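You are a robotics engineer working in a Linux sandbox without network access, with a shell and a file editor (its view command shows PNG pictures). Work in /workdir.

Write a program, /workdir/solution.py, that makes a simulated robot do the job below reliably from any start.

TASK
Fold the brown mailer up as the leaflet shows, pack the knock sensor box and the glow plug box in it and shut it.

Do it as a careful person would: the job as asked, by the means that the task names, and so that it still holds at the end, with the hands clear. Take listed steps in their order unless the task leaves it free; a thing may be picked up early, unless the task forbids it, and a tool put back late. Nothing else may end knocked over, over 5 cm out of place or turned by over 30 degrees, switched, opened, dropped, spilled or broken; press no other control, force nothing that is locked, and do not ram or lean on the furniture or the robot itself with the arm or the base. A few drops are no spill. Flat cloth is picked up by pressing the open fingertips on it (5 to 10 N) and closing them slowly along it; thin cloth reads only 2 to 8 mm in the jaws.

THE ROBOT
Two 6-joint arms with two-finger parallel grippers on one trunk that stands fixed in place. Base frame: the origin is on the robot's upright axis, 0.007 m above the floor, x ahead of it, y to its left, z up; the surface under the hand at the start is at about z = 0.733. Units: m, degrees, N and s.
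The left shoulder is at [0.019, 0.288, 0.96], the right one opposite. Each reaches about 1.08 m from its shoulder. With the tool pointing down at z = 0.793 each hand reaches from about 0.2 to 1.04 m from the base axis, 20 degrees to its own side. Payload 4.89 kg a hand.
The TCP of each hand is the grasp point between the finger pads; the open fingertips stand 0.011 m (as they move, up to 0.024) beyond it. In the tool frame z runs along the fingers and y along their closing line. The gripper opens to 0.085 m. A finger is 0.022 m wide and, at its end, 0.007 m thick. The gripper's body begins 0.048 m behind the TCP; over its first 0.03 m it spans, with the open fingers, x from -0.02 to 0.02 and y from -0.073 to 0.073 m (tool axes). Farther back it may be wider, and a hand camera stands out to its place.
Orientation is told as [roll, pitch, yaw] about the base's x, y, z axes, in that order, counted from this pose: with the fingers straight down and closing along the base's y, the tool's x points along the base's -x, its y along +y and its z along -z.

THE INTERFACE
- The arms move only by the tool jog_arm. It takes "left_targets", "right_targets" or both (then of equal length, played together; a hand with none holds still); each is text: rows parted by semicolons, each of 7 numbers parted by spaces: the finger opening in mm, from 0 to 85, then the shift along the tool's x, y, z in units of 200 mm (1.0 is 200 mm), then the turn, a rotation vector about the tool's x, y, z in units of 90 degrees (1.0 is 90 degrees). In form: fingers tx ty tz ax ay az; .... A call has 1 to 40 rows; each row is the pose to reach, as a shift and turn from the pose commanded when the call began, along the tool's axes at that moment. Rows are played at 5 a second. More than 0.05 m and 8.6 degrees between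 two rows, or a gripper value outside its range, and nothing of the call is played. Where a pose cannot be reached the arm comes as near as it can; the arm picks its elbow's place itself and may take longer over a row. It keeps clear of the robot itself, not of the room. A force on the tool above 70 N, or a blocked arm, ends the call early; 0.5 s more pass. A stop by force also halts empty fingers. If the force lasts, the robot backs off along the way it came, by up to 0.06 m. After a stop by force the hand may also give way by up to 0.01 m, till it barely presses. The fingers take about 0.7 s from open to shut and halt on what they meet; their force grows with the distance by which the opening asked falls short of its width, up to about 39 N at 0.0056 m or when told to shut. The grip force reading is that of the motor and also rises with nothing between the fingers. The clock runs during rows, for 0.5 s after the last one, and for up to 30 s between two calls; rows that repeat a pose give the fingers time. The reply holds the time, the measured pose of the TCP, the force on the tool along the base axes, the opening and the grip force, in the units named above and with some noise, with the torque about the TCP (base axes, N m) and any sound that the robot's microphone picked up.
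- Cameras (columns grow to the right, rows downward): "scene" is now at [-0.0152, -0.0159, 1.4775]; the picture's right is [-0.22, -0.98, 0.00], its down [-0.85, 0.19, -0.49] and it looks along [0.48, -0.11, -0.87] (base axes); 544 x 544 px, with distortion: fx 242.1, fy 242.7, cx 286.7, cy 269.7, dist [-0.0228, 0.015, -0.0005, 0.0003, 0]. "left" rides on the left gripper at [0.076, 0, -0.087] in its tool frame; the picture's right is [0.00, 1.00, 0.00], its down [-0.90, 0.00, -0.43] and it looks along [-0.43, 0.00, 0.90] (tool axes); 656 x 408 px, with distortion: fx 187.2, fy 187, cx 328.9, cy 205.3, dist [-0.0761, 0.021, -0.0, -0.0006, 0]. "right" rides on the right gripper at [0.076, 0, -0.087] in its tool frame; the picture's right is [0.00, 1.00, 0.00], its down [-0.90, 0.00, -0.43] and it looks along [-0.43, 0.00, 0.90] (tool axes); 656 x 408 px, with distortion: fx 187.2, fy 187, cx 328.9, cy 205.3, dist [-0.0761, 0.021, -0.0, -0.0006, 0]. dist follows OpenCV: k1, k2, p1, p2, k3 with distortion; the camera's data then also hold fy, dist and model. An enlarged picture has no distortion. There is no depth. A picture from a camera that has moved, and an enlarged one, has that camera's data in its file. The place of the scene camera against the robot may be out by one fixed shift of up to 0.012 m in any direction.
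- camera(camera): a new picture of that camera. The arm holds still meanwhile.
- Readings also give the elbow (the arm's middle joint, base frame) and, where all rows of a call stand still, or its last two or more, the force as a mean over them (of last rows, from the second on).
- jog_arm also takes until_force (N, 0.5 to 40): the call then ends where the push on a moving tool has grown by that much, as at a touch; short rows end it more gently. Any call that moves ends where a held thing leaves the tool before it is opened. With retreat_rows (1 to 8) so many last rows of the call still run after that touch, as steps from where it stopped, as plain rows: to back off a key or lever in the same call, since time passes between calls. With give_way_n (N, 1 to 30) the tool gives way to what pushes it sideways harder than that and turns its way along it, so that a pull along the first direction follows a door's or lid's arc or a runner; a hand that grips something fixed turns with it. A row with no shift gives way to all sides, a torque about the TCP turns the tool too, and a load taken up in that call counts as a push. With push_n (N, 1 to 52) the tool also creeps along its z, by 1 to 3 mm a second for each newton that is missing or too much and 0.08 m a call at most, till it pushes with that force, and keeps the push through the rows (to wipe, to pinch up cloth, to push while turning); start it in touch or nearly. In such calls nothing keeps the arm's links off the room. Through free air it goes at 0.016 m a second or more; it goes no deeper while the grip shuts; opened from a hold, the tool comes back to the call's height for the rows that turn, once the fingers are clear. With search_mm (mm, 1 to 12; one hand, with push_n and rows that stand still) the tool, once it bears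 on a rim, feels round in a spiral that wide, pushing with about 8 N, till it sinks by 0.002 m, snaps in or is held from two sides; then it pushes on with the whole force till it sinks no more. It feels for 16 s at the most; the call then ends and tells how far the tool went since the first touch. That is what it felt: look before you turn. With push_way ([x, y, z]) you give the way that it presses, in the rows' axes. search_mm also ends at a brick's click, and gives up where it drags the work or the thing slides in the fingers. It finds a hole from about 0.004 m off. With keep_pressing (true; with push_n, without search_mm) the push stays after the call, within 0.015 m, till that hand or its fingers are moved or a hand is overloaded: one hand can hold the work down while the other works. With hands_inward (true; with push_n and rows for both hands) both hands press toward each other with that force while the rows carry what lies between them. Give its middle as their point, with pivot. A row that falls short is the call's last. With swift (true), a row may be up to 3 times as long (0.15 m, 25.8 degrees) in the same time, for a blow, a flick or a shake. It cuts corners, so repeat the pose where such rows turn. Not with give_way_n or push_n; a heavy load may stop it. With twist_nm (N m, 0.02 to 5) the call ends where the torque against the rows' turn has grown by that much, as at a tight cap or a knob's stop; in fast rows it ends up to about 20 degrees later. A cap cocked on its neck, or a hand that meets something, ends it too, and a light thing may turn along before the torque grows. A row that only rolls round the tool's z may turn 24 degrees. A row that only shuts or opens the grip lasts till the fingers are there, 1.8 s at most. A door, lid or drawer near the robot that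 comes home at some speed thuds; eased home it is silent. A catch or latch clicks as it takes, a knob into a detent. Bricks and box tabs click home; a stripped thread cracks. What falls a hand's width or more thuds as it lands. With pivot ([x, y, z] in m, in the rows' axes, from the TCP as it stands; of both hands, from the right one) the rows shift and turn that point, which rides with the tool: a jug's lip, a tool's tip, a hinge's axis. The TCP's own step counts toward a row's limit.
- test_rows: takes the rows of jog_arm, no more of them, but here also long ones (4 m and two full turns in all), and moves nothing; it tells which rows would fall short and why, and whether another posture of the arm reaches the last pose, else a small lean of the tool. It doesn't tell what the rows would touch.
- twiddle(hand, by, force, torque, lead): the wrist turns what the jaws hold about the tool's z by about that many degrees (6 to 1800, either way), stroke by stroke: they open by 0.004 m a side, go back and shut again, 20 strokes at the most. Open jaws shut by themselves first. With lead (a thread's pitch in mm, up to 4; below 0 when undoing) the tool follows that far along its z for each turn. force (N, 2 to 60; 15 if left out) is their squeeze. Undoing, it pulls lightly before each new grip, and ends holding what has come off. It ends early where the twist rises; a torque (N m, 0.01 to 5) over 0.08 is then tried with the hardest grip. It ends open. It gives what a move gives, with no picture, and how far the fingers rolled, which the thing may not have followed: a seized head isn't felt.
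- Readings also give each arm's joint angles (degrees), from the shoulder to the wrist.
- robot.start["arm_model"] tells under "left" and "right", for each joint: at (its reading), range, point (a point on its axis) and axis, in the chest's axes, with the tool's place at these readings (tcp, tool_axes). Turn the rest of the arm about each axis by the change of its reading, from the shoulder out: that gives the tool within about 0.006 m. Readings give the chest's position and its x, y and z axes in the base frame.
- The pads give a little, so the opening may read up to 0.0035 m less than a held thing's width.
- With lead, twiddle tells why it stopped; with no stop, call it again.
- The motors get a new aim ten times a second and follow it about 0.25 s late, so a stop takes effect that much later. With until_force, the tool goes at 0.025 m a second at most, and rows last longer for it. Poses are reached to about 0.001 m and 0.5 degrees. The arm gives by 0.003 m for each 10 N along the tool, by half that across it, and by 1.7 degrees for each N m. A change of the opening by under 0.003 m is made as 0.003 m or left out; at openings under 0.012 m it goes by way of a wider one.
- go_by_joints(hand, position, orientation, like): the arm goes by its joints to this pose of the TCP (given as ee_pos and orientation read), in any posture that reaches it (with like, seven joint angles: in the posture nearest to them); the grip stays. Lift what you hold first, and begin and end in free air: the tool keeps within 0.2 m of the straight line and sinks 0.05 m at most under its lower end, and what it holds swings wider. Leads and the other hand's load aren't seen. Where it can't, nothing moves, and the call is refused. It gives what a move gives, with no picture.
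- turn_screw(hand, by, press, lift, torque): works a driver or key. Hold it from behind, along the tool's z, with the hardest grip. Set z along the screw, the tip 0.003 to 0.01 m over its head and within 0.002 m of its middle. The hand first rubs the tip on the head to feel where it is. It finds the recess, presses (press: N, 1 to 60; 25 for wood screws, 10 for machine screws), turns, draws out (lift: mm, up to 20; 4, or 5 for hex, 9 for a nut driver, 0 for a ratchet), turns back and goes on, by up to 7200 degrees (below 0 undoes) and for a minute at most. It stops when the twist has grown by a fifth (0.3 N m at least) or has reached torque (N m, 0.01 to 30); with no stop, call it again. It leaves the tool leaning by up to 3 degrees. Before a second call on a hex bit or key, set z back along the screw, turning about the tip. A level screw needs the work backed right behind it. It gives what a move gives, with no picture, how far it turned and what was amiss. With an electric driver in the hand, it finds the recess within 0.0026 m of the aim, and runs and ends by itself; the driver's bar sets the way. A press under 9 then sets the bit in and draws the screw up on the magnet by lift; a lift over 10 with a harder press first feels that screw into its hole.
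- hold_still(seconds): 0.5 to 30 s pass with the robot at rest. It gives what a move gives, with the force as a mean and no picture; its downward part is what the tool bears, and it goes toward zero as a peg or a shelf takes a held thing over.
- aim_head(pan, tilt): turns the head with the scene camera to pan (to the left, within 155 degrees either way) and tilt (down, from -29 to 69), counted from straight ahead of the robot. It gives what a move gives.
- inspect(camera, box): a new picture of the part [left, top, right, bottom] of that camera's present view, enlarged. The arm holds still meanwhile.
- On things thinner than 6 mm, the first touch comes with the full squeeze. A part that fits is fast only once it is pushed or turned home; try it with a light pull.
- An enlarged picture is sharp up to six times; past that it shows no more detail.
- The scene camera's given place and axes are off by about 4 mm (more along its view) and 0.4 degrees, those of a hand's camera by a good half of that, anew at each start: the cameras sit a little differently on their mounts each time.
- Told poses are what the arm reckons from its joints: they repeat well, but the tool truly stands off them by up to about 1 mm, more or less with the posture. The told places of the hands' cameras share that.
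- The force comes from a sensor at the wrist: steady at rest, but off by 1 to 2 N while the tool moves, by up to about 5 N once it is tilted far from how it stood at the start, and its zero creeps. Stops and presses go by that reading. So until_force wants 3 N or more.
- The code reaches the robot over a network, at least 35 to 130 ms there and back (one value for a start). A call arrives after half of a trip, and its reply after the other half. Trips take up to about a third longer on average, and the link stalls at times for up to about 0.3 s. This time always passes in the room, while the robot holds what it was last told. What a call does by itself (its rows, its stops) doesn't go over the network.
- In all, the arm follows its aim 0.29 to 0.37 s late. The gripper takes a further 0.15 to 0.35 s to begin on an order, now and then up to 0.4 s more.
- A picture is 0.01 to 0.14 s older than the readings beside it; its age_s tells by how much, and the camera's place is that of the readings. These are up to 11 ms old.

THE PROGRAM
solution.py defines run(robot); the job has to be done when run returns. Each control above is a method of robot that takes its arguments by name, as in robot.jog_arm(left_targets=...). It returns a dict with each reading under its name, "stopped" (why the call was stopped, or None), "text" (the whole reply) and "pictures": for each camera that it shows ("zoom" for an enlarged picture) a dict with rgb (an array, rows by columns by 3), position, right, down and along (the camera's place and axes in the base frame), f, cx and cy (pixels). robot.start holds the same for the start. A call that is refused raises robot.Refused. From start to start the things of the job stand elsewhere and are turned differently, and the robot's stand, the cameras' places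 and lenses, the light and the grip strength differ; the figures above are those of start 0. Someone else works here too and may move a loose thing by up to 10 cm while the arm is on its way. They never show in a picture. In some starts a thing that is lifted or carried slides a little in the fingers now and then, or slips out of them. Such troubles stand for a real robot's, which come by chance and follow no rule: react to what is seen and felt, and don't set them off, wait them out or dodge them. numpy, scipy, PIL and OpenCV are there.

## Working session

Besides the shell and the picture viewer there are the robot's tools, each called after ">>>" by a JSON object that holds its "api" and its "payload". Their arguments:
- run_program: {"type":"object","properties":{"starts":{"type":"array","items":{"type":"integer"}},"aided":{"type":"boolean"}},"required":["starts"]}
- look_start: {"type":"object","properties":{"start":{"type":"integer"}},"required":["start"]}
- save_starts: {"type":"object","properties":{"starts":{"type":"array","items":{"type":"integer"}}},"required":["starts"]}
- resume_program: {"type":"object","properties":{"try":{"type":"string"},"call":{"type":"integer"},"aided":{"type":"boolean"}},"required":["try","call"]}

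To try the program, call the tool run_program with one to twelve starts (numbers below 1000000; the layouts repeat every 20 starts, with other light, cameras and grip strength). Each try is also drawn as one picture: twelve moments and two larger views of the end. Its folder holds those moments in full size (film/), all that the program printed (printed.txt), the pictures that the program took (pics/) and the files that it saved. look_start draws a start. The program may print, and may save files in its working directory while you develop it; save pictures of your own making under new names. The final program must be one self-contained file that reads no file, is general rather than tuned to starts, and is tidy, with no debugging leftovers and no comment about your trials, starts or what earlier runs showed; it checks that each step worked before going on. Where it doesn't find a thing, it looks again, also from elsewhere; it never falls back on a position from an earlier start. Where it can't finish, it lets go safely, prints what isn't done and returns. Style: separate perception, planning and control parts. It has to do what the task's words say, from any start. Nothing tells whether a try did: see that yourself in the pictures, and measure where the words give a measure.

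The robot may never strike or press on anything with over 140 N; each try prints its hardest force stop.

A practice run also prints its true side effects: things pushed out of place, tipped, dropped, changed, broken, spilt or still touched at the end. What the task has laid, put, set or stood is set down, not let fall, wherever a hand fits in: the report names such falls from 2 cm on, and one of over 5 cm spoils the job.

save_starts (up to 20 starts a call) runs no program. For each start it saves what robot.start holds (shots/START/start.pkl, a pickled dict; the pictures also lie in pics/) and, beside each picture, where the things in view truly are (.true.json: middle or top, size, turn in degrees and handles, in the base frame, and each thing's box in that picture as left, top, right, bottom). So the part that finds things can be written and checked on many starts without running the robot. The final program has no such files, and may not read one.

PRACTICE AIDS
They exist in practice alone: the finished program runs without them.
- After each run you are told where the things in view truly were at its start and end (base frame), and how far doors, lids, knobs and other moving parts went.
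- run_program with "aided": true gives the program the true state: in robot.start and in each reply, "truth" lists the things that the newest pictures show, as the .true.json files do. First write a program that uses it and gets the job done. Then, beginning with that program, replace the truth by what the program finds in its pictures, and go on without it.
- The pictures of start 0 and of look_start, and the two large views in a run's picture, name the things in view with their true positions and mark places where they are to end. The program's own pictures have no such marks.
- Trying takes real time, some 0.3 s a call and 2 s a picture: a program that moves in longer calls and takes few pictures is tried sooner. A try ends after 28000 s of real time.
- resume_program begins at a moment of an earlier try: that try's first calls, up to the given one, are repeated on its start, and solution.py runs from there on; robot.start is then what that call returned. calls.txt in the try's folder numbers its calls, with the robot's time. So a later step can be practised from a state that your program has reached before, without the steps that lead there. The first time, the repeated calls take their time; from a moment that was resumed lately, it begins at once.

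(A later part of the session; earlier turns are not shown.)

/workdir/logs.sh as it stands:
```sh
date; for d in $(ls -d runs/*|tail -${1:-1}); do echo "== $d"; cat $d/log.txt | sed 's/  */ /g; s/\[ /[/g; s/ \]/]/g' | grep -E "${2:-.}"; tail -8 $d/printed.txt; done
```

>>> {"api": "run_program", "payload": {"starts": [47,62,57,21,31,23,26,30], "aided": true}}

```text
start 47: the program ran to its end; ended at 184 s after 100 calls; force stops 0; side effects: none; picture: runs/047_start47/film.png
truly, at the start (base frame, m): brown mailer middle [0.728, 0.071, 0.751], turned -37.0 degrees; knock sensor box middle [0.793, -0.299, 0.759], turned -10.0 degrees; brown mailer inside top [0.731, 0.074, 0.753], turned -37.0 degrees; glow plug box middle [0.61, 0.31, 0.76], turned -40.0 degrees; brown mailer left back ear middle [0.692, 0.207, 0.751], turned to 0.0 degrees (shut 90.0, open 0.0); brown mailer left lid wing middle [0.753, 0.271, 0.751], turned to 0.0 degrees (shut 90.0, open 0.0); brown mailer left inner wall middle [0.577, 0.185, 0.751], turned to 0.0 degrees (shut 90.0, open 0.0); brown mailer left wall top middle [0.604, 0.164, 0.751], turned to 0.0 degrees (shut 90.0, open 0.0); brown mailer left outer wall middle [0.632, 0.143, 0.751], turned to -0.0 degrees (shut 90.0, open 0.0); brown mailer back wall middle [0.781, 0.142, 0.751], turned to -0.0 degrees (shut 90.0, open 0.0); brown mailer lid middle [0.833, 0.211, 0.751], turned to -0.0 degrees (shut 90.0, open 0.0); brown mailer left front ear middle [0.588, 0.068, 0.751], turned to -0.0 degrees (shut 90.0, open 0.0); brown mailer tuck flap middle [0.883, 0.277, 0.751], turned to -0.0 degrees (shut 90.0, open 0.0); brown mailer right front ear middle [0.764, -0.064, 0.751], turned to -0.0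 degrees (shut 90.0, open 0.0); brown mailer front wall middle [0.676, 0.001, 0.751], turned to 0.0 degrees (shut 90.0, open 0.0); caliper pad middle [0.785, -0.444, 0.797], turned -83.0 degrees
truly, at the end (base frame, m): brown mailer middle [0.622, 0.143, 0.751], turned -80.0 degrees; knock sensor box middle [0.793, -0.299, 0.759], turned -10.0 degrees; brown mailer inside top [0.626, 0.144, 0.753], turned -80.0 degrees; glow plug box middle [0.746, 0.389, 0.76], turned 6.0 degrees; brown mailer left inner wall middle [0.589, 0.329, 0.751], turned to -0.0 degrees (shut 90.0, open 0.0); brown mailer left front ear middle [0.517, 0.236, 0.751], turned to 0.0 degrees (shut 90.0, open 0.0); brown mailer left wall top middle [0.595, 0.295, 0.751], turned to -0.0 degrees (shut 90.0, open 0.0); brown mailer left outer wall middle [0.601, 0.261, 0.751], turned to 0.0 degrees (shut 90.0, open 0.0); brown mailer left back ear middle [0.688, 0.266, 0.751], turned to 0.0 degrees (shut 90.0, open 0.0); brown mailer front wall middle [0.535, 0.128, 0.751], turned to -0.0 degrees (shut 90.0, open 0.0)
truly, parts that move: brown mailer left back ear turns from 90 (shut) to 0 (open) degrees: 0 at the start, 0 to 0 on the way, 0 at the end; brown mailer left lid wing turns from 90 (shut) to 0 (open) degrees: 0 at the start, 0 to 0 on the way, 0 at the end; brown mailer left inner wall turns from 90 (shut) to 0 (open) degrees: 0 at the start, 0 to 0 on the way, -0 at the end; brown mailer left wall top turns from 90 (shut) to 0 (open) degrees: 0 at the start, 0 to 0 on the way, -0 at the end; brown mailer left outer wall turns from 90 (shut) to 0 (open) degrees: -0 at the start, -0 to -0 on the way, 0 at the end; brown mailer back wall turns from 90 (shut) to 0 (open) degrees: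 -0 at the start, -0 to -0 on the way, 0 at the end; brown mailer lid turns from 90 (shut) to 0 (open) degrees: -0 at the start, -0 to -0 on the way, -0 at the end; brown mailer left front ear turns from 90 (shut) to 0 (open) degrees: -0 at the start, -0 to -0 on the way, 0 at the end
Trying to lay the blank square: the glow plug box slipped out.
Stopped: 4 tries to lift the front wall failed. Not done: lift the front wall; fold the front wall up; lift the tuck; lift the back wall; fold the back wall up; make room for the sides; fold the right front ear in; fold the right back ear in; fold the left front ear in; fold the left back ear in; lift the left inner wall; lift the left outer wall; roll the left inner wall over; lift the right inner wall; lift the right outer wall; roll the right inner wall over; pack the knock sensor box; pack the glow plug box; fold the right wing in; fold the left wing in; fold the tuck; shut the lid.

start 62: the program ran to its end; ended at 717 s after 403 calls; force stops 0; side effects: none; picture: runs/047_start62/film.png
truly, at the start (base frame, m): brown mailer middle [0.435, -0.027, 0.739], turned -122.0 degrees; knock sensor box middle [0.472, -0.336, 0.746], turned -69.0 degrees; brown mailer inside top [0.438, -0.029, 0.74], turned -122.0 degrees; glow plug box middle [0.497, 0.257, 0.748], turned 68.0 degrees; brown mailer left inner wall middle [0.536, 0.133, 0.739], turned to 0.0 degrees (shut 90.0, open 0.0); brown mailer right lid wing middle [0.529, -0.205, 0.739], turned to 0.0 degrees (shut 90.0, open 0.0); brown mailer left wall top middle [0.517, 0.104, 0.739], turned to 0.0 degrees (shut 90.0, open 0.0); brown mailer tuck flap middle [0.652, -0.164, 0.739], turned to -0.0 degrees (shut 90.0, open 0.0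); brown mailer lid middle [0.582, -0.12, 0.739], turned to -0.0 degrees (shut 90.0, open 0.0); brown mailer left outer wall middle [0.499, 0.075, 0.739], turned to -0.0 degrees (shut 90.0, open 0.0); brown mailer right back ear middle [0.449, -0.166, 0.739], turned to 0.0 degrees (shut 90.0, open 0.0); brown mailer left front ear middle [0.42, 0.112, 0.739], turned to -0.0 degrees (shut 90.0, open 0.0); brown mailer left back ear middle [0.567, 0.02, 0.739], turned to 0.0 degrees (shut 90.0, open 0.0); brown mailer back wall middle [0.509, -0.074, 0.739], turned to -0.0 degrees (shut 90.0, open 0.0); leaflet middle [0.8, -0.446, 0.87], turned -89.0 degrees; caliper pad middle [0.474, -0.481, 0.785], turned 91.0 degrees
truly, at the end (base frame, m): brown mailer middle [0.47, -0.001, 0.739], turned -90.0 degrees; knock sensor box middle [0.486, -0.001, 0.749], turned -89.0 degrees; brown mailer inside top [0.474, -0.001, 0.74], turned -90.0 degrees; glow plug box middle [0.448, -0.003, 0.751], turned 89.0 degrees; lift table pump lever middle [0.513, 0.67, 1.014], turned to -0.0 degrees (shut 0.0, open 28.0); caliper pad middle [0.41, -0.481, 0.785], turned -89.0 degrees; caliper pad middle [0.474, -0.481, 0.785], turned 91.0 degrees; pad holder middle [0.442, -0.481, 0.749], turned -89.0 degrees; brown mailer right lid wing middle [0.551, -0.101, 0.851], turned to -0.0 degrees (shut 90.0, open 0.0); brown mailer left lid wing middle [0.552, 0.099, 0.851], turned to -0.1 degrees (shut 90.0, open 0.0); brown mailer right wall top middle [0.47, -0.086, 0.802], turned to 90.7 degrees (shut 90.0, open 0.0); brown mailer left wall top middle [0.471, 0.084, 0.802], turned to 91.1 degrees (shut 90.0, open 0.0); brown mailer right outer wall middle [0.47, -0.089, 0.771], turned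 to 89.6 degrees (shut 90.0, open 0.0); brown mailer right front ear middle [0.438, -0.086, 0.769], turned to 89.5 degrees (shut 90.0, open 0.0); brown mailer left outer wall middle [0.471, 0.088, 0.771], turned to 89.6 degrees (shut 90.0, open 0.0); brown mailer left front ear middle [0.439, 0.084, 0.769], turned to 89.5 degrees (shut 90.0, open 0.0)
truly, parts that move: brown mailer left inner wall turns from 90 (shut) to 0 (open) degrees: 0 at the start, 0 to 130.7 on the way, 88.3 at the end; brown mailer right lid wing turns from 90 (shut) to 0 (open) degrees: 0 at the start, -1.4 to 0.9 on the way, -0 at the end; brown mailer left wall top turns from 90 (shut) to 0 (open) degrees: 0 at the start, -3.1 to 92.4 on the way, 91.1 at the end; brown mailer tuck flap turns from 90 (shut) to 0 (open) degrees: -0 at the start, -0 to 89.9 on the way, 42.5 at the end; brown mailer lid turns from 90 (shut) to 0 (open) degrees: -0 at the start, -71.7 to 8.4 on the way, -28.2 at the end; brown mailer left outer wall turns from 90 (shut) to 0 (open) degrees: -0 at the start, -0 to 90.4 on the way, 89.6 at the end; brown mailer right back ear turns from 90 (shut) to 0 (open) degrees: 0 at the start, -78.8 to 146.1 on the way, 89.5 at the end; brown mailer left front ear turns from 90 (shut) to 0 (open) degrees: -0 at the start, -78.9 to 149.4 on the way, 89.5 at the end
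Trying to fold the right wing in: the left hand has no card between its fingers.
Trying to fold the right wing in: the left hand has no card between its fingers.
Trying to fold the right wing in: the left hand has no card between its fingers.
Trying to fold the right wing in: the left hand has no card between its fingers.
Stopped: 4 tries to fold the right wing in failed. Not done: fold the right wing in; fold the left wing in; fold the tuck; shut the lid.

start 57: the program ran to its end; ended at 552 s after 274 calls; force stops 1, the hardest at 73 N; side effects: none; picture: runs/047_start57/film.png
truly, at the start (base frame, m): brown mailer middle [0.439, -0.043, 0.751], turned -72.0 degrees; knock sensor box middle [0.44, -0.424, 0.758], turned 162.0 degrees; brown mailer inside top [0.443, -0.041, 0.752], turned -72.0 degrees; glow plug box middle [0.492, 0.248, 0.76], turned -175.0 degrees; lift table pump lever middle [0.668, 0.576, 1.025], turned to -0.0 degrees (shut 0.0, open 28.0); brown mailer left lid wing middle [0.575, 0.107, 0.751], turned to 0.0 degrees (shut 90.0, open 0.0); brown mailer tuck flap middle [0.684, 0.037, 0.751], turned to -0.0 degrees (shut 90.0, open 0.0); brown mailer right inner wall middle [0.498, -0.223, 0.751], turned to 0.0 degrees (shut 90.0, open 0.0); brown mailer left back ear middle [0.488, 0.089, 0.751], turned to 0.0 degrees (shut 90.0, open 0.0); leaflet middle [0.805, -0.569, 0.882], turned -97.0 degrees; brown mailer lid middle [0.605, 0.011, 0.751], turned to -0.0 degrees (shut 90.0, open 0.0); brown mailer right wall top middle [0.487, -0.19, 0.751], turned to 0.0 degrees (shut 90.0, open 0.0); caliper pad middle [0.477, -0.559, 0.797], turned 83.0 degrees; brown mailer right back ear middle [0.556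, -0.121, 0.751], turned to 0.0 degrees (shut 90.0, open 0.0); brown mailer right outer wall middle [0.476, -0.157, 0.751], turned to -0.0 degrees (shut 90.0, open 0.0); lift table release valve middle [0.792, 0.599, 0.844], turned to -0.0 degrees (shut 0.0, open 90.0)
truly, at the end (base frame, m): brown mailer middle [0.501, -0.079, 0.751], turned -91.0 degrees; knock sensor box middle [0.44, -0.424, 0.758], turned 162.0 degrees; brown mailer inside top [0.505, -0.079, 0.752], turned -91.0 degrees; glow plug box middle [0.492, 0.248, 0.76], turned -175.0 degrees; lift table pump lever middle [0.668, 0.576, 1.025], turned to -0.0 degrees (shut 0.0, open 28.0); caliper pad middle [0.413, -0.551, 0.797], turned -97.0 degrees; caliper pad middle [0.477, -0.559, 0.797], turned 83.0 degrees; brown mailer right lid wing middle [0.591, -0.18, 0.858], turned to 0.2 degrees (shut 90.0, open 0.0); brown mailer right inner wall middle [0.499, -0.266, 0.762], turned to 23.1 degrees (shut 90.0, open 0.0); pad holder middle [0.445, -0.555, 0.761], turned -97.0 degrees; brown mailer right wall top middle [0.499, -0.234, 0.751], turned to -1.1 degrees (shut 90.0, open 0.0); brown mailer right front ear middle [0.468, -0.165, 0.781], turned to 86.3 degrees (shut 90.0, open 0.0); brown mailer right outer wall middle [0.5, -0.199, 0.751], turned to 0.1 degrees (shut 90.0, open 0.0); brown mailer right back ear middle [0.532, -0.166, 0.782], turned to 85.1 degrees (shut 90.0, open 0.0); brown mailer tuck flap middle [0.627, -0.081, 0.93], turned to 30.1 degrees (shut 90.0, open 0.0); brown mailer lid middle [0.592, -0.08, 0.858], turned to -34.3 degrees (shut 90.0, open 0.0)
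truly, parts that move: lift table pump lever turns from 0 (shut) to 28 (open) degrees: -0 at the start, -0 to -0 on the way, -0 at the end; brown mailer left lid wing turns from 90 (shut) to 0 (open) degrees: 0 at the start, -0.3 to 0.9 on the way, -0.1 at the end; brown mailer tuck flap turns from 90 (shut) to 0 (open) degrees: -0 at the start, -0 to 89.7 on the way, 30.1 at the end; brown mailer right inner wall turns from 90 (shut) to 0 (open) degrees: 0 at the start, 0 to 23.1 on the way, 23.1 at the end; brown mailer left back ear turns from 90 (shut) to 0 (open) degrees: 0 at the start, -73.2 to 145.5 on the way, 89.5 at the end; brown mailer lid turns from 90 (shut) to 0 (open) degrees: -0 at the start, -70.2 to 6.8 on the way, -34.3 at the end; brown mailer right wall top turns from 90 (shut) to 0 (open) degrees: 0 at the start, -1.1 to 0 on the way, -1.1 at the end; brown mailer right back ear turns from 90 (shut) to 0 (open) degrees: 0 at the start, -73.2 to 146.6 on the way, 85.1 at the end
Trying to lift the left outer wall: stopped in row 12 (left hand): the force on the tool passed its limit at 73 N (the readings are from after the stop); the commanded pose is now the measured one.
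Trying to lift the right outer wall: the right hand has no card between its fingers.
Trying to lift the right outer wall: the right hand has no card between its fingers.
Trying to lift the right outer wall: the right hand has no card between its fingers.
Trying to lift the right outer wall: the right hand has no card between its fingers.
Stopped: 4 tries to lift the right outer wall failed. Not done: lift the right outer wall; roll the right inner wall over; pack the knock sensor box; pack the glow plug box; fold the right wing in; fold the left wing in; fold the tuck; shut the lid.

start 21: the program ran to its end; ended at 456 s after 236 calls; force stops 1, the hardest at 70 N; side effects: none; picture: runs/047_start21/film.png
truly, at the start (base frame, m): brown mailer middle [0.396, 0.028, 0.738], turned -88.0 degrees; knock sensor box middle [0.561, -0.322, 0.746], turned -127.0 degrees; brown mailer inside top [0.4, 0.028, 0.74], turned -88.0 degrees; glow plug box middle [0.612, 0.285, 0.747], turned -60.0 degrees; leaflet middle [0.773, -0.489, 0.869], turned -97.0 degrees; lift table pump lever middle [0.633, 0.655, 1.013], turned to -0.0 degrees (shut 0.0, open 28.0); brown mailer left lid wing middle [0.567, 0.133, 0.738], turned to 0.0 degrees (shut 90.0, open 0.0); leaflet middle [0.832, 0.009, 0.869], turned -90.0 degrees; lift table release valve middle [0.756, 0.678, 0.832], turned to -0.0 degrees (shut 0.0, open 90.0); brown mailer right lid wing middle [0.573, -0.067, 0.738], turned to 0.0 degrees (shut 90.0, open 0.0); brown mailer left back ear middle [0.479, 0.14, 0.738], turned to 0.0 degrees (shut 90.0, open 0.0); caliper pad middle [0.445, -0.481, 0.784], turned 83.0 degrees; brown mailer left inner wall middle [0.39, 0.217, 0.738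], turned to 0.0 degrees (shut 90.0, open 0.0); brown mailer left wall top middle [0.391, 0.182, 0.738], turned to 0.0 degrees (shut 90.0, open 0.0); brown mailer right back ear middle [0.486, -0.08, 0.738], turned to 0.0 degrees (shut 90.0, open 0.0); brown mailer tuck flap middle [0.653, 0.036, 0.738], turned to -0.0 degrees (shut 90.0, open 0.0)
truly, at the end (base frame, m): brown mailer middle [0.485, -0.02, 0.738], turned -90.0 degrees; knock sensor box middle [0.561, -0.322, 0.746], turned -127.0 degrees; brown mailer inside top [0.489, -0.02, 0.74], turned -90.0 degrees; glow plug box middle [0.612, 0.285, 0.747], turned -60.0 degrees; caliper pad middle [0.445, -0.481, 0.784], turned 83.0 degrees; caliper pad middle [0.381, -0.473, 0.784], turned -97.0 degrees; lift table pump lever middle [0.633, 0.655, 1.013], turned to -0.0 degrees (shut 0.0, open 28.0); pad holder middle [0.413, -0.477, 0.749], turned -97.0 degrees; brown mailer right inner wall middle [0.484, -0.209, 0.738], turned to 0.0 degrees (shut 90.0, open 0.0); brown mailer right lid wing middle [0.583, -0.121, 0.843], turned to -0.2 degrees (shut 90.0, open 0.0); brown mailer left inner wall middle [0.485, 0.167, 0.75], turned to 22.4 degrees (shut 90.0, open 0.0); brown mailer right wall top middle [0.484, -0.175, 0.738], turned to -0.0 degrees (shut 90.0, open 0.0); brown mailer left lid wing middle [0.583, 0.08, 0.843], turned to 0.2 degrees (shut 90.0, open 0.0); brown mailer right front ear middle [0.452, -0.107, 0.769], turned to 86.3 degrees (shut 90.0, open 0.0); brown mailer right outer wall middle [0.484, -0.14, 0.738], turned to 0.0 degrees (shut 90.0, open 0.0); leaflet middle [0.773, -0.489, 0.869], turned -97.0 degrees
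truly, parts that move: lift table pump lever turns from 0 (shut) to 28 (open) degrees: -0 at the start, -0 to -0 on the way, -0 at the end; brown mailer left lid wing turns from 90 (shut) to 0 (open) degrees: 0 at the start, 0 to 0.8 on the way, 0.2 at the end; lift table release valve turns from 0 (shut) to 90 (open) degrees: -0 at the start, -0 to -0 on the way, -0 at the end; brown mailer right lid wing turns from 90 (shut) to 0 (open) degrees: 0 at the start, -1.1 to 0.8 on the way, -0.2 at the end; brown mailer left back ear turns from 90 (shut) to 0 (open) degrees: 0 at the start, -74.1 to 144.6 on the way, 84.1 at the end; brown mailer left inner wall turns from 90 (shut) to 0 (open) degrees: 0 at the start, 0 to 30.2 on the way, 22.4 at the end; brown mailer left wall top turns from 90 (shut) to 0 (open) degrees: 0 at the start, -0.8 to 0 on the way, -0.3 at the end; brown mailer right back ear turns from 90 (shut) to 0 (open) degrees: 0 at the start, -74.1 to 148.3 on the way, 86.2 at the end
Trying to lift the left outer wall: stopped in row 11 (right hand): the force on the tool passed its limit at 70 N (the readings are from after the stop); the commanded pose is now the measured one.
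Trying to lift the left outer wall: the left hand has no card between its fingers.
Trying to lift the left outer wall: the left hand has no card between its fingers.
Trying to lift the left outer wall: the left hand has no card between its fingers.
Stopped: 4 tries to lift the left outer wall failed. Not done: lift the left outer wall; roll the left inner wall over; lift the right inner wall; lift the right outer wall; roll the right inner wall over; pack the knock sensor box; pack the glow plug box; fold the right wing in; fold the left wing in; fold the tuck; shut the lid.

start 31: the program ran to its end; ended at 464 s after 256 calls; force stops 4, the hardest at 71 N; side effects: none; picture: runs/047_start31/film.png
truly, at the start (base frame, m): brown mailer middle [0.409, -0.062, 0.737], turned -123.0 degrees; knock sensor box middle [0.381, -0.402, 0.745], turned -179.0 degrees; brown mailer inside top [0.412, -0.064, 0.739], turned -123.0 degrees; glow plug box middle [0.637, 0.104, 0.746], turned 45.0 degrees; brown mailer left inner wall middle [0.512, 0.097, 0.737], turned to 0.0 degrees (shut 90.0, open 0.0); brown mailer left wall top middle [0.493, 0.068, 0.737], turned to 0.0 degrees (shut 90.0, open 0.0); brown mailer left back ear middle [0.541, -0.017, 0.737], turned to 0.0 degrees (shut 90.0, open 0.0); brown mailer left outer wall middle [0.474, 0.039, 0.737], turned to -0.0 degrees (shut 90.0, open 0.0); brown mailer left lid wing middle [0.61, -0.073, 0.737], turned to 0.0 degrees (shut 90.0, open 0.0); caliper pad middle [0.421, -0.56, 0.783], turned 84.0 degrees; brown mailer left front ear middle [0.396, 0.078, 0.737], turned to -0.0 degrees (shut 90.0, open 0.0); brown mailer right lid wing middle [0.501, -0.241, 0.737], turned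 to 0.0 degrees (shut 90.0, open 0.0); leaflet middle [0.805, -0.05, 0.869], turned -92.0 degrees; brown mailer back wall middle [0.483, -0.11, 0.737], turned to -0.0 degrees (shut 90.0, open 0.0); caliper pad middle [0.357, -0.554, 0.783], turned -96.0 degrees; leaflet middle [0.749, -0.565, 0.869], turned -96.0 degrees
truly, at the end (base frame, m): brown mailer middle [0.471, -0.035, 0.737], turned -90.0 degrees; knock sensor box middle [0.381, -0.402, 0.745], turned -179.0 degrees; brown mailer inside top [0.475, -0.035, 0.739], turned -90.0 degrees; glow plug box middle [0.646, 0.199, 0.746], turned 91.0 degrees; lift table pump lever middle [0.594, 0.578, 1.012], turned to -0.0 degrees (shut 0.0, open 28.0); caliper pad middle [0.421, -0.56, 0.783], turned 84.0 degrees; caliper pad middle [0.357, -0.554, 0.783], turned -96.0 degrees; pad holder middle [0.389, -0.557, 0.748], turned -96.0 degrees; brown mailer right lid wing middle [0.571, -0.136, 0.841], turned to -0.1 degrees (shut 90.0, open 0.0); brown mailer right inner wall middle [0.47, -0.224, 0.738], turned to 0.0 degrees (shut 90.0, open 0.0); brown mailer right wall top middle [0.47, -0.19, 0.738], turned to -0.0 degrees (shut 90.0, open 0.0); brown mailer left inner wall middle [0.472, 0.145, 0.759], turned to 43.8 degrees (shut 90.0, open 0.0); brown mailer right front ear middle [0.438, -0.121, 0.768], turned to 86.2 degrees (shut 90.0, open 0.0); brown mailer right back ear middle [0.505, -0.122, 0.77], turned to 84.6 degrees (shut 90.0, open 0.0); brown mailer right outer wall middle [0.47, -0.155, 0.738], turned to 0.2 degrees (shut 90.0, open 0.0); lift table release valve middle [0.717, 0.603, 0.831], turned to -0.0 degrees (shut 0.0, open 90.0)
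truly, parts that move: brown mailer left inner wall turns from 90 (shut) to 0 (open) degrees: 0 at the start, 0 to 76.1 on the way, 43.8 at the end; brown mailer left wall top turns from 90 (shut) to 0 (open) degrees: 0 at the start, -1 to 5.2 on the way, 0.5 at the end; brown mailer left back ear turns from 90 (shut) to 0 (open) degrees: 0 at the start, -77.9 to 147.1 on the way, 85.4 at the end; brown mailer left outer wall turns from 90 (shut) to 0 (open) degrees: -0 at the start, -0 to 8.9 on the way, 0 at the end; brown mailer left lid wing turns from 90 (shut) to 0 (open) degrees: 0 at the start, -0.2 to 0.7 on the way, -0.2 at the end; brown mailer left front ear turns from 90 (shut) to 0 (open) degrees: -0 at the start, -78.9 to 145.8 on the way, 85.1 at the end; brown mailer right lid wing turns from 90 (shut) to 0 (open) degrees: 0 at the start, -1.7 to 2.8 on the way, -0.1 at the end; brown mailer back wall turns from 90 (shut) to 0 (open) degrees: -0 at the start, -0 to 121.5 on the way, 83.7 at the end
Trying to lift the left outer wall: stopped in row 10 (right hand): the force on the tool passed its limit at 70 N (the readings are from after the stop); the commanded pose is now the measured one.
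Trying to lift the left outer wall: stopped in row 10 (right hand): the force on the tool passed its limit at 70 N (the readings are from after the stop); the commanded pose is now the measured one.
Trying to lift the left outer wall: stopped in row 11 (right hand): the force on the tool passed its limit at 70 N (the readings are from after the stop); the commanded pose is now the measured one.
Trying to lift the left outer wall: stopped in row 11 (left hand): the force on the tool passed its limit at 71 N (the readings are from after the stop); the commanded pose is now the measured one.
Stopped: 4 tries to lift the left outer wall failed. Not done: lift the left outer wall; roll the left inner wall over; lift the right inner wall; lift the right outer wall; roll the right inner wall over; pack the knock sensor box; pack the glow plug box; fold the right wing in; fold the left wing in; fold the tuck; shut the lid.

start 23: the program ran to its end; ended at 630 s after 320 calls; force stops 1, the hardest at 83 N; side effects: none; picture: runs/047_start23/film.png
truly, at the start (base frame, m): brown mailer middle [0.533, 0.097, 0.733], turned -52.0 degrees; knock sensor box middle [0.542, -0.254, 0.741], turned -136.0 degrees; brown mailer inside top [0.536, 0.1, 0.735], turned -52.0 degrees; glow plug box middle [0.482, 0.349, 0.742], turned 38.0 degrees; brown mailer right front ear middle [0.532, -0.043, 0.733], turned to -0.0 degrees (shut 90.0, open 0.0); brown mailer right wall top middle [0.628, -0.025, 0.733], turned to 0.0 degrees (shut 90.0, open 0.0); brown mailer right inner wall middle [0.649, -0.052, 0.733], turned to 0.0 degrees (shut 90.0, open 0.0); brown mailer right outer wall middle [0.607, 0.003, 0.733], turned to -0.0 degrees (shut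 90.0, open 0.0); brown mailer front wall middle [0.464, 0.043, 0.733], turned to 0.0 degrees (shut 90.0, open 0.0); brown mailer right back ear middle [0.669, 0.064, 0.733], turned to 0.0 degrees (shut 90.0, open 0.0); brown mailer left lid wing middle [0.609, 0.284, 0.733], turned to 0.0 degrees (shut 90.0, open 0.0); lift table pump lever middle [0.637, 0.779, 1.008], turned to -0.0 degrees (shut 0.0, open 28.0); brown mailer back wall middle [0.602, 0.152, 0.733], turned to -0.0 degrees (shut 90.0, open 0.0); brown mailer left back ear middle [0.534, 0.237, 0.733], turned to 0.0 degrees (shut 90.0, open 0.0); caliper pad middle [0.585, -0.376, 0.779], turned -87.0 degrees; brown mailer left front ear middle [0.397, 0.131, 0.733], turned to -0.0 degrees (shut 90.0, open 0.0)
truly, at the end (base frame, m): brown mailer middle [0.506, 0.093, 0.733], turned -89.0 degrees; knock sensor box middle [0.542, -0.254, 0.741], turned -136.0 degrees; brown mailer inside top [0.51, 0.093, 0.735], turned -89.0 degrees; glow plug box middle [0.469, 0.391, 0.742], turned 9.0 degrees; caliper pad middle [0.585, -0.376, 0.779], turned -87.0 degrees; brown mailer left lid wing middle [0.597, 0.196, 0.838], turned to 0.3 degrees (shut 90.0, open 0.0); brown mailer left wall top middle [0.503, 0.178, 0.796], turned to 90.7 degrees (shut 90.0, open 0.0); caliper pad middle [0.649, -0.373, 0.779], turned 93.0 degrees; pad holder middle [0.617, -0.375, 0.744], turned -87.0 degrees; brown mailer left front ear middle [0.471, 0.177, 0.764], turned to 89.5 degrees (shut 90.0, open 0.0); brown mailer left outer wall middle [0.503, 0.182, 0.765], turned to 89.5 degrees (shut 90.0, open 0.0); brown mailer left inner wall middle [0.503, 0.174, 0.765], turned to 88.6 degrees (shut 90.0, open 0.0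); brown mailer left back ear middle [0.536, 0.179, 0.764], turned to 89.5 degrees (shut 90.0, open 0.0); brown mailer tuck flap middle [0.642, 0.097, 0.907], turned to 26.6 degrees (shut 90.0, open 0.0); brown mailer lid middle [0.6, 0.095, 0.838], turned to -38.6 degrees (shut 90.0, open 0.0); lift table pump lever middle [0.637, 0.779, 1.008], turned to -0.0 degrees (shut 0.0, open 28.0)
truly, parts that move: brown mailer right front ear turns from 90 (shut) to 0 (open) degrees: -0 at the start, -78.9 to 146.1 on the way, 84.9 at the end; brown mailer right wall top turns from 90 (shut) to 0 (open) degrees: 0 at the start, -1.3 to 1.1 on the way, -1.3 at the end; brown mailer right inner wall turns from 90 (shut) to 0 (open) degrees: 0 at the start, 0 to 22.8 on the way, 22.8 at the end; brown mailer right outer wall turns from 90 (shut) to 0 (open) degrees: -0 at the start, -0 to 0.1 on the way, 0.1 at the end; brown mailer front wall turns from 90 (shut) to 0 (open) degrees: 0 at the start, 0 to 161.9 on the way, 88.7 at the end; brown mailer right back ear turns from 90 (shut) to 0 (open) degrees: 0 at the start, -78.7 to 151 on the way, 88 at the end; brown mailer left lid wing turns from 90 (shut) to 0 (open) degrees: 0 at the start, -1.6 to 2.7 on the way, 0.3 at the end; lift table pump lever turns from 0 (shut) to 28 (open) degrees: -0 at the start, -0 to -0 on the way, -0 at the end
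Trying to lift the left outer wall: stopped in row 11 (left hand): the force on the tool passed its limit at 83 N (the readings are from after the stop); the commanded pose is now the measured one.
Trying to lift the right outer wall: the right hand has no card between its fingers.
Trying to lift the right outer wall: the right hand has no card between its fingers.
Trying to lift the right outer wall: the right hand has no card between its fingers.
Trying to lift the right outer wall: the right hand has no card between its fingers.
Stopped: 4 tries to lift the right outer wall failed. Not done: lift the right outer wall; roll the right inner wall over; pack the knock sensor box; pack the glow plug box; fold the right wing in; fold the left wing in; fold the tuck; shut the lid.

start 26: the program ran to its end; ended at 803 s after 394 calls; force stops 2, the hardest at 82 N; side effects: none; picture: runs/047_start26/film.png
truly, at the start (base frame, m): brown mailer middle [0.53, -0.099, 0.75], turned -87.0 degrees; knock sensor box middle [0.659, -0.297, 0.757], turned 54.0 degrees; brown mailer inside top [0.534, -0.099, 0.751], turned -87.0 degrees; glow plug box middle [0.696, 0.119, 0.759], turned 123.0 degrees; brown mailer left back ear middle [0.611, 0.015, 0.75], turned to 0.0 degrees (shut 90.0, open 0.0); brown mailer left inner wall middle [0.52, 0.089, 0.75], turned to 0.0 degrees (shut 90.0, open 0.0); brown mailer left wall top middle [0.522, 0.055, 0.75], turned to 0.0 degrees (shut 90.0, open 0.0); brown mailer left lid wing middle [0.699, 0.01, 0.75], turned to 0.0 degrees (shut 90.0, open 0.0); brown mailer left outer wall middle [0.524, 0.02, 0.75], turned to -0.0 degrees (shut 90.0, open 0.0); brown mailer right inner wall middle [0.54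, -0.288, 0.75], turned to 0.0 degrees (shut 90.0, open 0.0); brown mailer right wall top middle [0.538, -0.254, 0.75], turned to 0.0 degrees (shut 90.0, open 0.0); brown mailer back wall middle [0.618, -0.095, 0.75], turned to -0.0 degrees (shut 90.0, open 0.0); caliper pad middle [0.572, -0.547, 0.796], turned -89.0 degrees; brown mailer left front ear middle [0.438, 0.006, 0.75], turned to -0.0 degrees (shut 90.0, open 0.0); brown mailer lid middle [0.704, -0.09, 0.75], turned to -0.0 degrees (shut 90.0, open 0.0); brown mailer right outer wall middle [0.536, -0.219, 0.75], turned to -0.0 degrees (shut 90.0, open 0.0)
truly, at the end (base frame, m): brown mailer middle [0.5, -0.065, 0.75], turned -90.0 degrees; knock sensor box middle [0.515, -0.063, 0.76], turned 90.0 degrees; brown mailer inside top [0.504, -0.065, 0.751], turned -90.0 degrees; glow plug box middle [0.475, -0.061, 0.762], turned 90.0 degrees; lift table pump lever middle [0.666, 0.605, 1.025], turned to -0.0 degrees (shut 0.0, open 28.0); caliper pad middle [0.572, -0.547, 0.796], turned -89.0 degrees; brown mailer right wall top middle [0.5, -0.15, 0.813], turned to 90.2 degrees (shut 90.0, open 0.0); caliper pad middle [0.636, -0.546, 0.796], turned 91.0 degrees; brown mailer right front ear middle [0.468, -0.15, 0.78], turned to 89.5 degrees (shut 90.0, open 0.0); brown mailer right outer wall middle [0.5, -0.153, 0.782], turned to 89.6 degrees (shut 90.0, open 0.0); pad holder middle [0.604, -0.546, 0.76], turned -89.0 degrees; brown mailer right inner wall middle [0.5, -0.146, 0.782], turned to 89.1 degrees (shut 90.0, open 0.0); brown mailer right lid wing middle [0.501, -0.137, 0.788], turned to 101.6 degrees (shut 90.0, open 0.0); brown mailer right back ear middle [0.531, -0.15, 0.779],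 turned to 89.5 degrees (shut 90.0, open 0.0); brown mailer lid middle [0.5, -0.065, 0.811], turned to 91.1 degrees (shut 90.0, open 0.0); brown mailer front wall middle [0.443, -0.065, 0.781], turned to 89.2 degrees (shut 90.0, open 0.0)
truly, parts that move: brown mailer left back ear turns from 90 (shut) to 0 (open) degrees: 0 at the start, -78.8 to 148.3 on the way, 89.5 at the end; brown mailer left inner wall turns from 90 (shut) to 0 (open) degrees: 0 at the start, 0 to 134.6 on the way, 88.3 at the end; brown mailer left wall top turns from 90 (shut) to 0 (open) degrees: 0 at the start, -3.1 to 93.1 on the way, 91.1 at the end; brown mailer left lid wing turns from 90 (shut) to 0 (open) degrees: 0 at the start, -0.4 to 171.9 on the way, 101.5 at the end; brown mailer left outer wall turns from 90 (shut) to 0 (open) degrees: -0 at the start, -0 to 90.4 on the way, 89.6 at the end; brown mailer right inner wall turns from 90 (shut) to 0 (open) degrees: 0 at the start, 0 to 137.7 on the way, 89.1 at the end; brown mailer right wall top turns from 90 (shut) to 0 (open) degrees: 0 at the start, -3 to 91.6 on the way, 90.2 at the end; brown mailer back wall turns from 90 (shut) to 0 (open) degrees: -0 at the start, -0 to 122.5 on the way, 91.2 at the end
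Trying to lift the left outer wall: stopped in row 11 (left hand): the force on the tool passed its limit at 75 N (the readings are from after the stop); the commanded pose is now the measured one.
Trying to lift the right outer wall: the right hand has no card between its fingers.
Trying to lift the right outer wall: stopped in row 11 (right hand): the force on the tool passed its limit at 82 N (the readings are from after the stop); the commanded pose is now the measured one.
The mailer is folded, packed and shut.

start 30: the program ran to its end; ended at 768 s after 373 calls; force stops 0; side effects: none; picture: runs/047_start30/film.png
truly, at the start (base frame, m): brown mailer middle [0.454, -0.127, 0.744], turned -89.0 degrees; knock sensor box middle [0.449, -0.407, 0.752], turned -10.0 degrees; brown mailer inside top [0.458, -0.127, 0.746], turned -89.0 degrees; glow plug box middle [0.662, 0.098, 0.753], turned -11.0 degrees; caliper pad middle [0.511, -0.628, 0.79], turned 84.0 degrees; caliper pad middle [0.447, -0.621, 0.79], turned -96.0 degrees; pad holder middle [0.479, -0.624, 0.755], turned -96.0 degrees; brown mailer left inner wall middle [0.452, 0.062, 0.744], turned to 0.0 degrees (shut 90.0, open 0.0); brown mailer left wall top middle [0.452, 0.028, 0.744], turned to 0.0 degrees (shut 90.0, open 0.0); brown mailer left back ear middle [0.539, -0.016, 0.744], turned to 0.0 degrees (shut 90.0, open 0.0); brown mailer left outer wall middle [0.453, -0.007, 0.744], turned to -0.0 degrees (shut 90.0, open 0.0); brown mailer left lid wing middle [0.628, -0.024, 0.744], turned to 0.0 degrees (shut 90.0, open 0.0); brown mailer right inner wall middle [0.457, -0.316, 0.744], turned to 0.0 degrees (shut 90.0, open 0.0); brown mailer right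 wall top middle [0.456, -0.281, 0.744], turned to 0.0 degrees (shut 90.0, open 0.0); brown mailer left front ear middle [0.366, -0.018, 0.744], turned to -0.0 degrees (shut 90.0, open 0.0); leaflet middle [0.839, -0.632, 0.875], turned -96.0 degrees
truly, at the end (base frame, m): brown mailer middle [0.496, -0.14, 0.744], turned -90.0 degrees; knock sensor box middle [0.511, -0.142, 0.755], turned 89.0 degrees; brown mailer inside top [0.5, -0.14, 0.746], turned -90.0 degrees; glow plug box middle [0.471, -0.141, 0.756], turned -91.0 degrees; lift table pump lever middle [0.684, 0.51, 1.019], turned to -0.0 degrees (shut 0.0, open 28.0); brown mailer right wall top middle [0.495, -0.225, 0.807], turned to 92.6 degrees (shut 90.0, open 0.0); brown mailer right front ear middle [0.464, -0.225, 0.775], turned to 89.5 degrees (shut 90.0, open 0.0); brown mailer right outer wall middle [0.495, -0.228, 0.776], turned to 89.6 degrees (shut 90.0, open 0.0); brown mailer right lid wing middle [0.496, -0.212, 0.782], turned to 101.6 degrees (shut 90.0, open 0.0); brown mailer right inner wall middle [0.495, -0.221, 0.776], turned to 86.8 degrees (shut 90.0, open 0.0); brown mailer right back ear middle [0.526, -0.225, 0.774], turned to 89.5 degrees (shut 90.0, open 0.0); caliper pad middle [0.447, -0.621, 0.79], turned -96.0 degrees; brown mailer lid middle [0.496, -0.14, 0.805], turned to 90.9 degrees (shut 90.0, open 0.0); caliper pad middle [0.511, -0.628, 0.79], turned 84.0 degrees; pad holder middle [0.479, -0.624, 0.755], turned -96.0 degrees; brown mailer front wall middle [0.439, -0.139, 0.775], turned to 89.2 degrees (shut 90.0, open 0.0)
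truly, parts that move: brown mailer left inner wall turns from 90 (shut) to 0 (open) degrees: 0 at the start, -0.5 to 137 on the way, 89 at the end; brown mailer left wall top turns from 90 (shut) to 0 (open) degrees: 0 at the start, -3.2 to 91.7 on the way, 90.4 at the end; brown mailer left back ear turns from 90 (shut) to 0 (open) degrees: 0 at the start, -78.7 to 144.7 on the way, 89.5 at the end; brown mailer left outer wall turns from 90 (shut) to 0 (open) degrees: -0 at the start, -0 to 90.4 on the way, 89.6 at the end; brown mailer left lid wing turns from 90 (shut) to 0 (open) degrees: 0 at the start, -0.1 to 172 on the way, 101 at the end; brown mailer right inner wall turns from 90 (shut) to 0 (open) degrees: 0 at the start, 0 to 136.4 on the way, 86.8 at the end; brown mailer right wall top turns from 90 (shut) to 0 (open) degrees: 0 at the start, -3.2 to 94 on the way, 92.6 at the end; brown mailer left front ear turns from 90 (shut) to 0 (open) degrees: -0 at the start, -78.9 to 148.2 on the way, 89.5 at the end
Trying to pack the knock sensor box: the knock sensor box slipped out.
Trying to pack the knock sensor box: the knock sensor box is not between the fingers.
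The mailer is folded, packed and shut.
```

```bash
cd /workdir && sh logs.sh 8 '!!|limit|fold back|shut lid|reach' | cut -c1-160 | grep -v "^Trying\|^Stopped\|^The mailer\|^Letting"
```

```text
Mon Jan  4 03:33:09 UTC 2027
== runs/047_start21
#69 fold back wall up t187 =87,-34,40,-40,-40 q0.99 (-0.7 0.3 -0.7|0.0) fw 101/95
 >> #173 ['stopped in row 11 (right hand): the force on the tool passed its limit at 70 N (the readings are fro']
!!#173 Trying to lift the left outer wall: stopped in row 11 (right hand): the force on the tool passed its limit at 70 N (the readings are from after the stop)
!!#201 Trying to lift the left outer wall: the left hand has no card between its fingers.
!!#216 Trying to lift the left outer wall: the left hand has no card between its fingers.
!!#231 Trying to lift the left outer wall: the left hand has no card between its fingers.
!!#235 Stopped: 4 tries to lift the left outer wall failed. Not done: lift the left outer wall; roll the left inner wall over; lift the right inner wall; lift t
== runs/047_start23
#129 fold back wall up t279 =94,-39,27,-44,-44 q0.96 (-0.0 1.0 -1.1|0.3)
 >> #208 ['stopped in row 11 (left hand): the force on the tool passed its limit at 83 N (the readings are from']
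!!#208 Trying to lift the left outer wall: stopped in row 11 (left hand): the force on the tool passed its limit at 83 N (the readings are from after the stop);
!!#264 Trying to lift the right outer wall: the right hand has no card between its fingers.
!!#280 Trying to lift the right outer wall: the right hand has no card between its fingers.
!!#299 Trying to lift the right outer wall: the right hand has no card between its fingers.
!!#315 Trying to lift the right outer wall: the right hand has no card between its fingers.
!!#319 Stopped: 4 tries to lift the right outer wall failed. Not done: lift the right outer wall; roll the right inner wall over; pack the knock sensor box; pac
== runs/047_start26
#88 fold back wall up t201 =92,-35,26,-44,-44 q0.98 (-0.8 0.1 -0.0|-0.4)
 >> #164 ['stopped in row 11 (left hand): the force on the tool passed its limit at 75 N (the readings are from']
!!#164 Trying to lift the left outer wall: stopped in row 11 (left hand): the force on the tool passed its limit at 75 N (the readings are from after the stop);
!!#229 Trying to lift the right outer wall: the right hand has no card between its fingers.
 >> #245 ['stopped in row 11 (right hand): the force on the tool passed its limit at 82 N (the readings are fro']
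!!#245 Trying to lift the right outer wall: stopped in row 11 (right hand): the force on the tool passed its limit at 82 N (the readings are from after the stop
#374 shut lid t800 q0.99 (-0.3 -0.0 -0.0|-0.7) lw 90/102 l 112/91 fw 98/89 rw 90/102
!!#393 The mailer is folded, packed and shut.
== runs/047_start30
#63 fold back wall up t169 =94,-40,27,-44,-44 q0.99 (-0.1 0.1 -0.9|0.1)
!!#246 Trying to pack the knock sensor box: the knock sensor box slipped out.
!!#258 Trying to pack the knock sensor box: the knock sensor box is not between the fingers.
#353 shut lid t765 q0.99 (0.1 -0.2 -0.9|0.4) lw 90/101 rw 90/102 l 108/91
!!#372 The mailer is folded, packed and shut.
== runs/047_start31
#103 fold back wall up t207 =90,-35,30,-43,-43 q0.97 (0.7 0.7 -0.6|-0.2)
 >> #206 ['stopped in row 10 (right hand): the force on the tool passed its limit at 70 N (the readings are fro']
!!#206 Trying to lift the left outer wall: stopped in row 10 (right hand): the force on the tool passed its limit at 70 N (the readings are from after the stop)
 >> #221 ['stopped in row 10 (right hand): the force on the tool passed its limit at 70 N (the readings are fro']
!!#221 Trying to lift the left outer wall: stopped in row 10 (right hand): the force on the tool passed its limit at 70 N (the readings are from after the stop)
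 >> #236 ['stopped in row 11 (right hand): the force on the tool passed its limit at 70 N (the readings are fro']
!!#236 Trying to lift the left outer wall: stopped in row 11 (right hand): the force on the tool passed its limit at 70 N (the readings are from after the stop)
 >> #251 ['stopped in row 11 (left hand): the force on the tool passed its limit at 71 N (the readings are from']
!!#251 Trying to lift the left outer wall: stopped in row 11 (left hand): the force on the tool passed its limit at 71 N (the readings are from after the stop);
!!#255 Stopped: 4 tries to lift the left outer wall failed. Not done: lift the left outer wall; roll the left inner wall over; lift the right inner wall; lift t
== runs/047_start47
!!#32 Trying to lay the blank square: the glow plug box slipped out.
!!#97 Stopped: 4 tries to lift the front wall failed. Not done: lift the front wall; fold the front wall up; lift the tuck; lift the back wall; fold the back wa
== runs/047_start57
#86 fold back wall up t210 =90,-34,30,-39,-39 q0.93 (0.1 -0.2 -0.7|0.2)
 >> #174 ['stopped in row 12 (left hand): the force on the tool passed its limit at 73 N (the readings are from']
!!#174 Trying to lift the left outer wall: stopped in row 12 (left hand): the force on the tool passed its limit at 73 N (the readings are from after the stop);
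!!#224 Trying to lift the right outer wall: the right hand has no card between its fingers.
!!#239 Trying to lift the right outer wall: the right hand has no card between its fingers.
!!#254 Trying to lift the right outer wall: the right hand has no card between its fingers.
!!#269 Trying to lift the right outer wall: the right hand has no card between its fingers.
!!#273 Stopped: 4 tries to lift the right outer wall failed. Not done: lift the right outer wall; roll the right inner wall over; pack the knock sensor box; pac
== runs/047_start62
#95 fold back wall up t201 =90,-35,41,-43,-43 q0.95 (0.6 -0.1 -0.3|0.2) t 48/41 l -43/-35 fw 102/95
!!#362 Trying to fold the right wing in: the left hand has no card between its fingers.
!!#374 Trying to fold the right wing in: the left hand has no card between its fingers.
!!#386 Trying to fold the right wing in: the left hand has no card between its fingers.
!!#398 Trying to fold the right wing in: the left hand has no card between its fingers.
!!#402 Stopped: 4 tries to fold the right wing in failed. Not done: fold the right wing in; fold the left wing in; fold the tuck; shut the lid.
```

```bash
cd /workdir && ls && wc -l src/*.py
```

```text
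al.sh
all.txt
build.sh
dev
ed.py
fitk.py
geo.py
last.sh
log.txt
logs.sh
mk.sh
mock.py
mock2.py
mont.py
pics
rec.py
rect.py
rect2.py
rr.py
runs
shots
solution.py
src
start0
t1.py
t2.py
t3.py
t4.py
top.py
tp.py
tq.py
v
  206 src/a_geometry.py
  380 src/b_perception.py
  280 src/c_planning.py
  129 src/d_arms.py
  519 src/e_job.py
 1514 total
```

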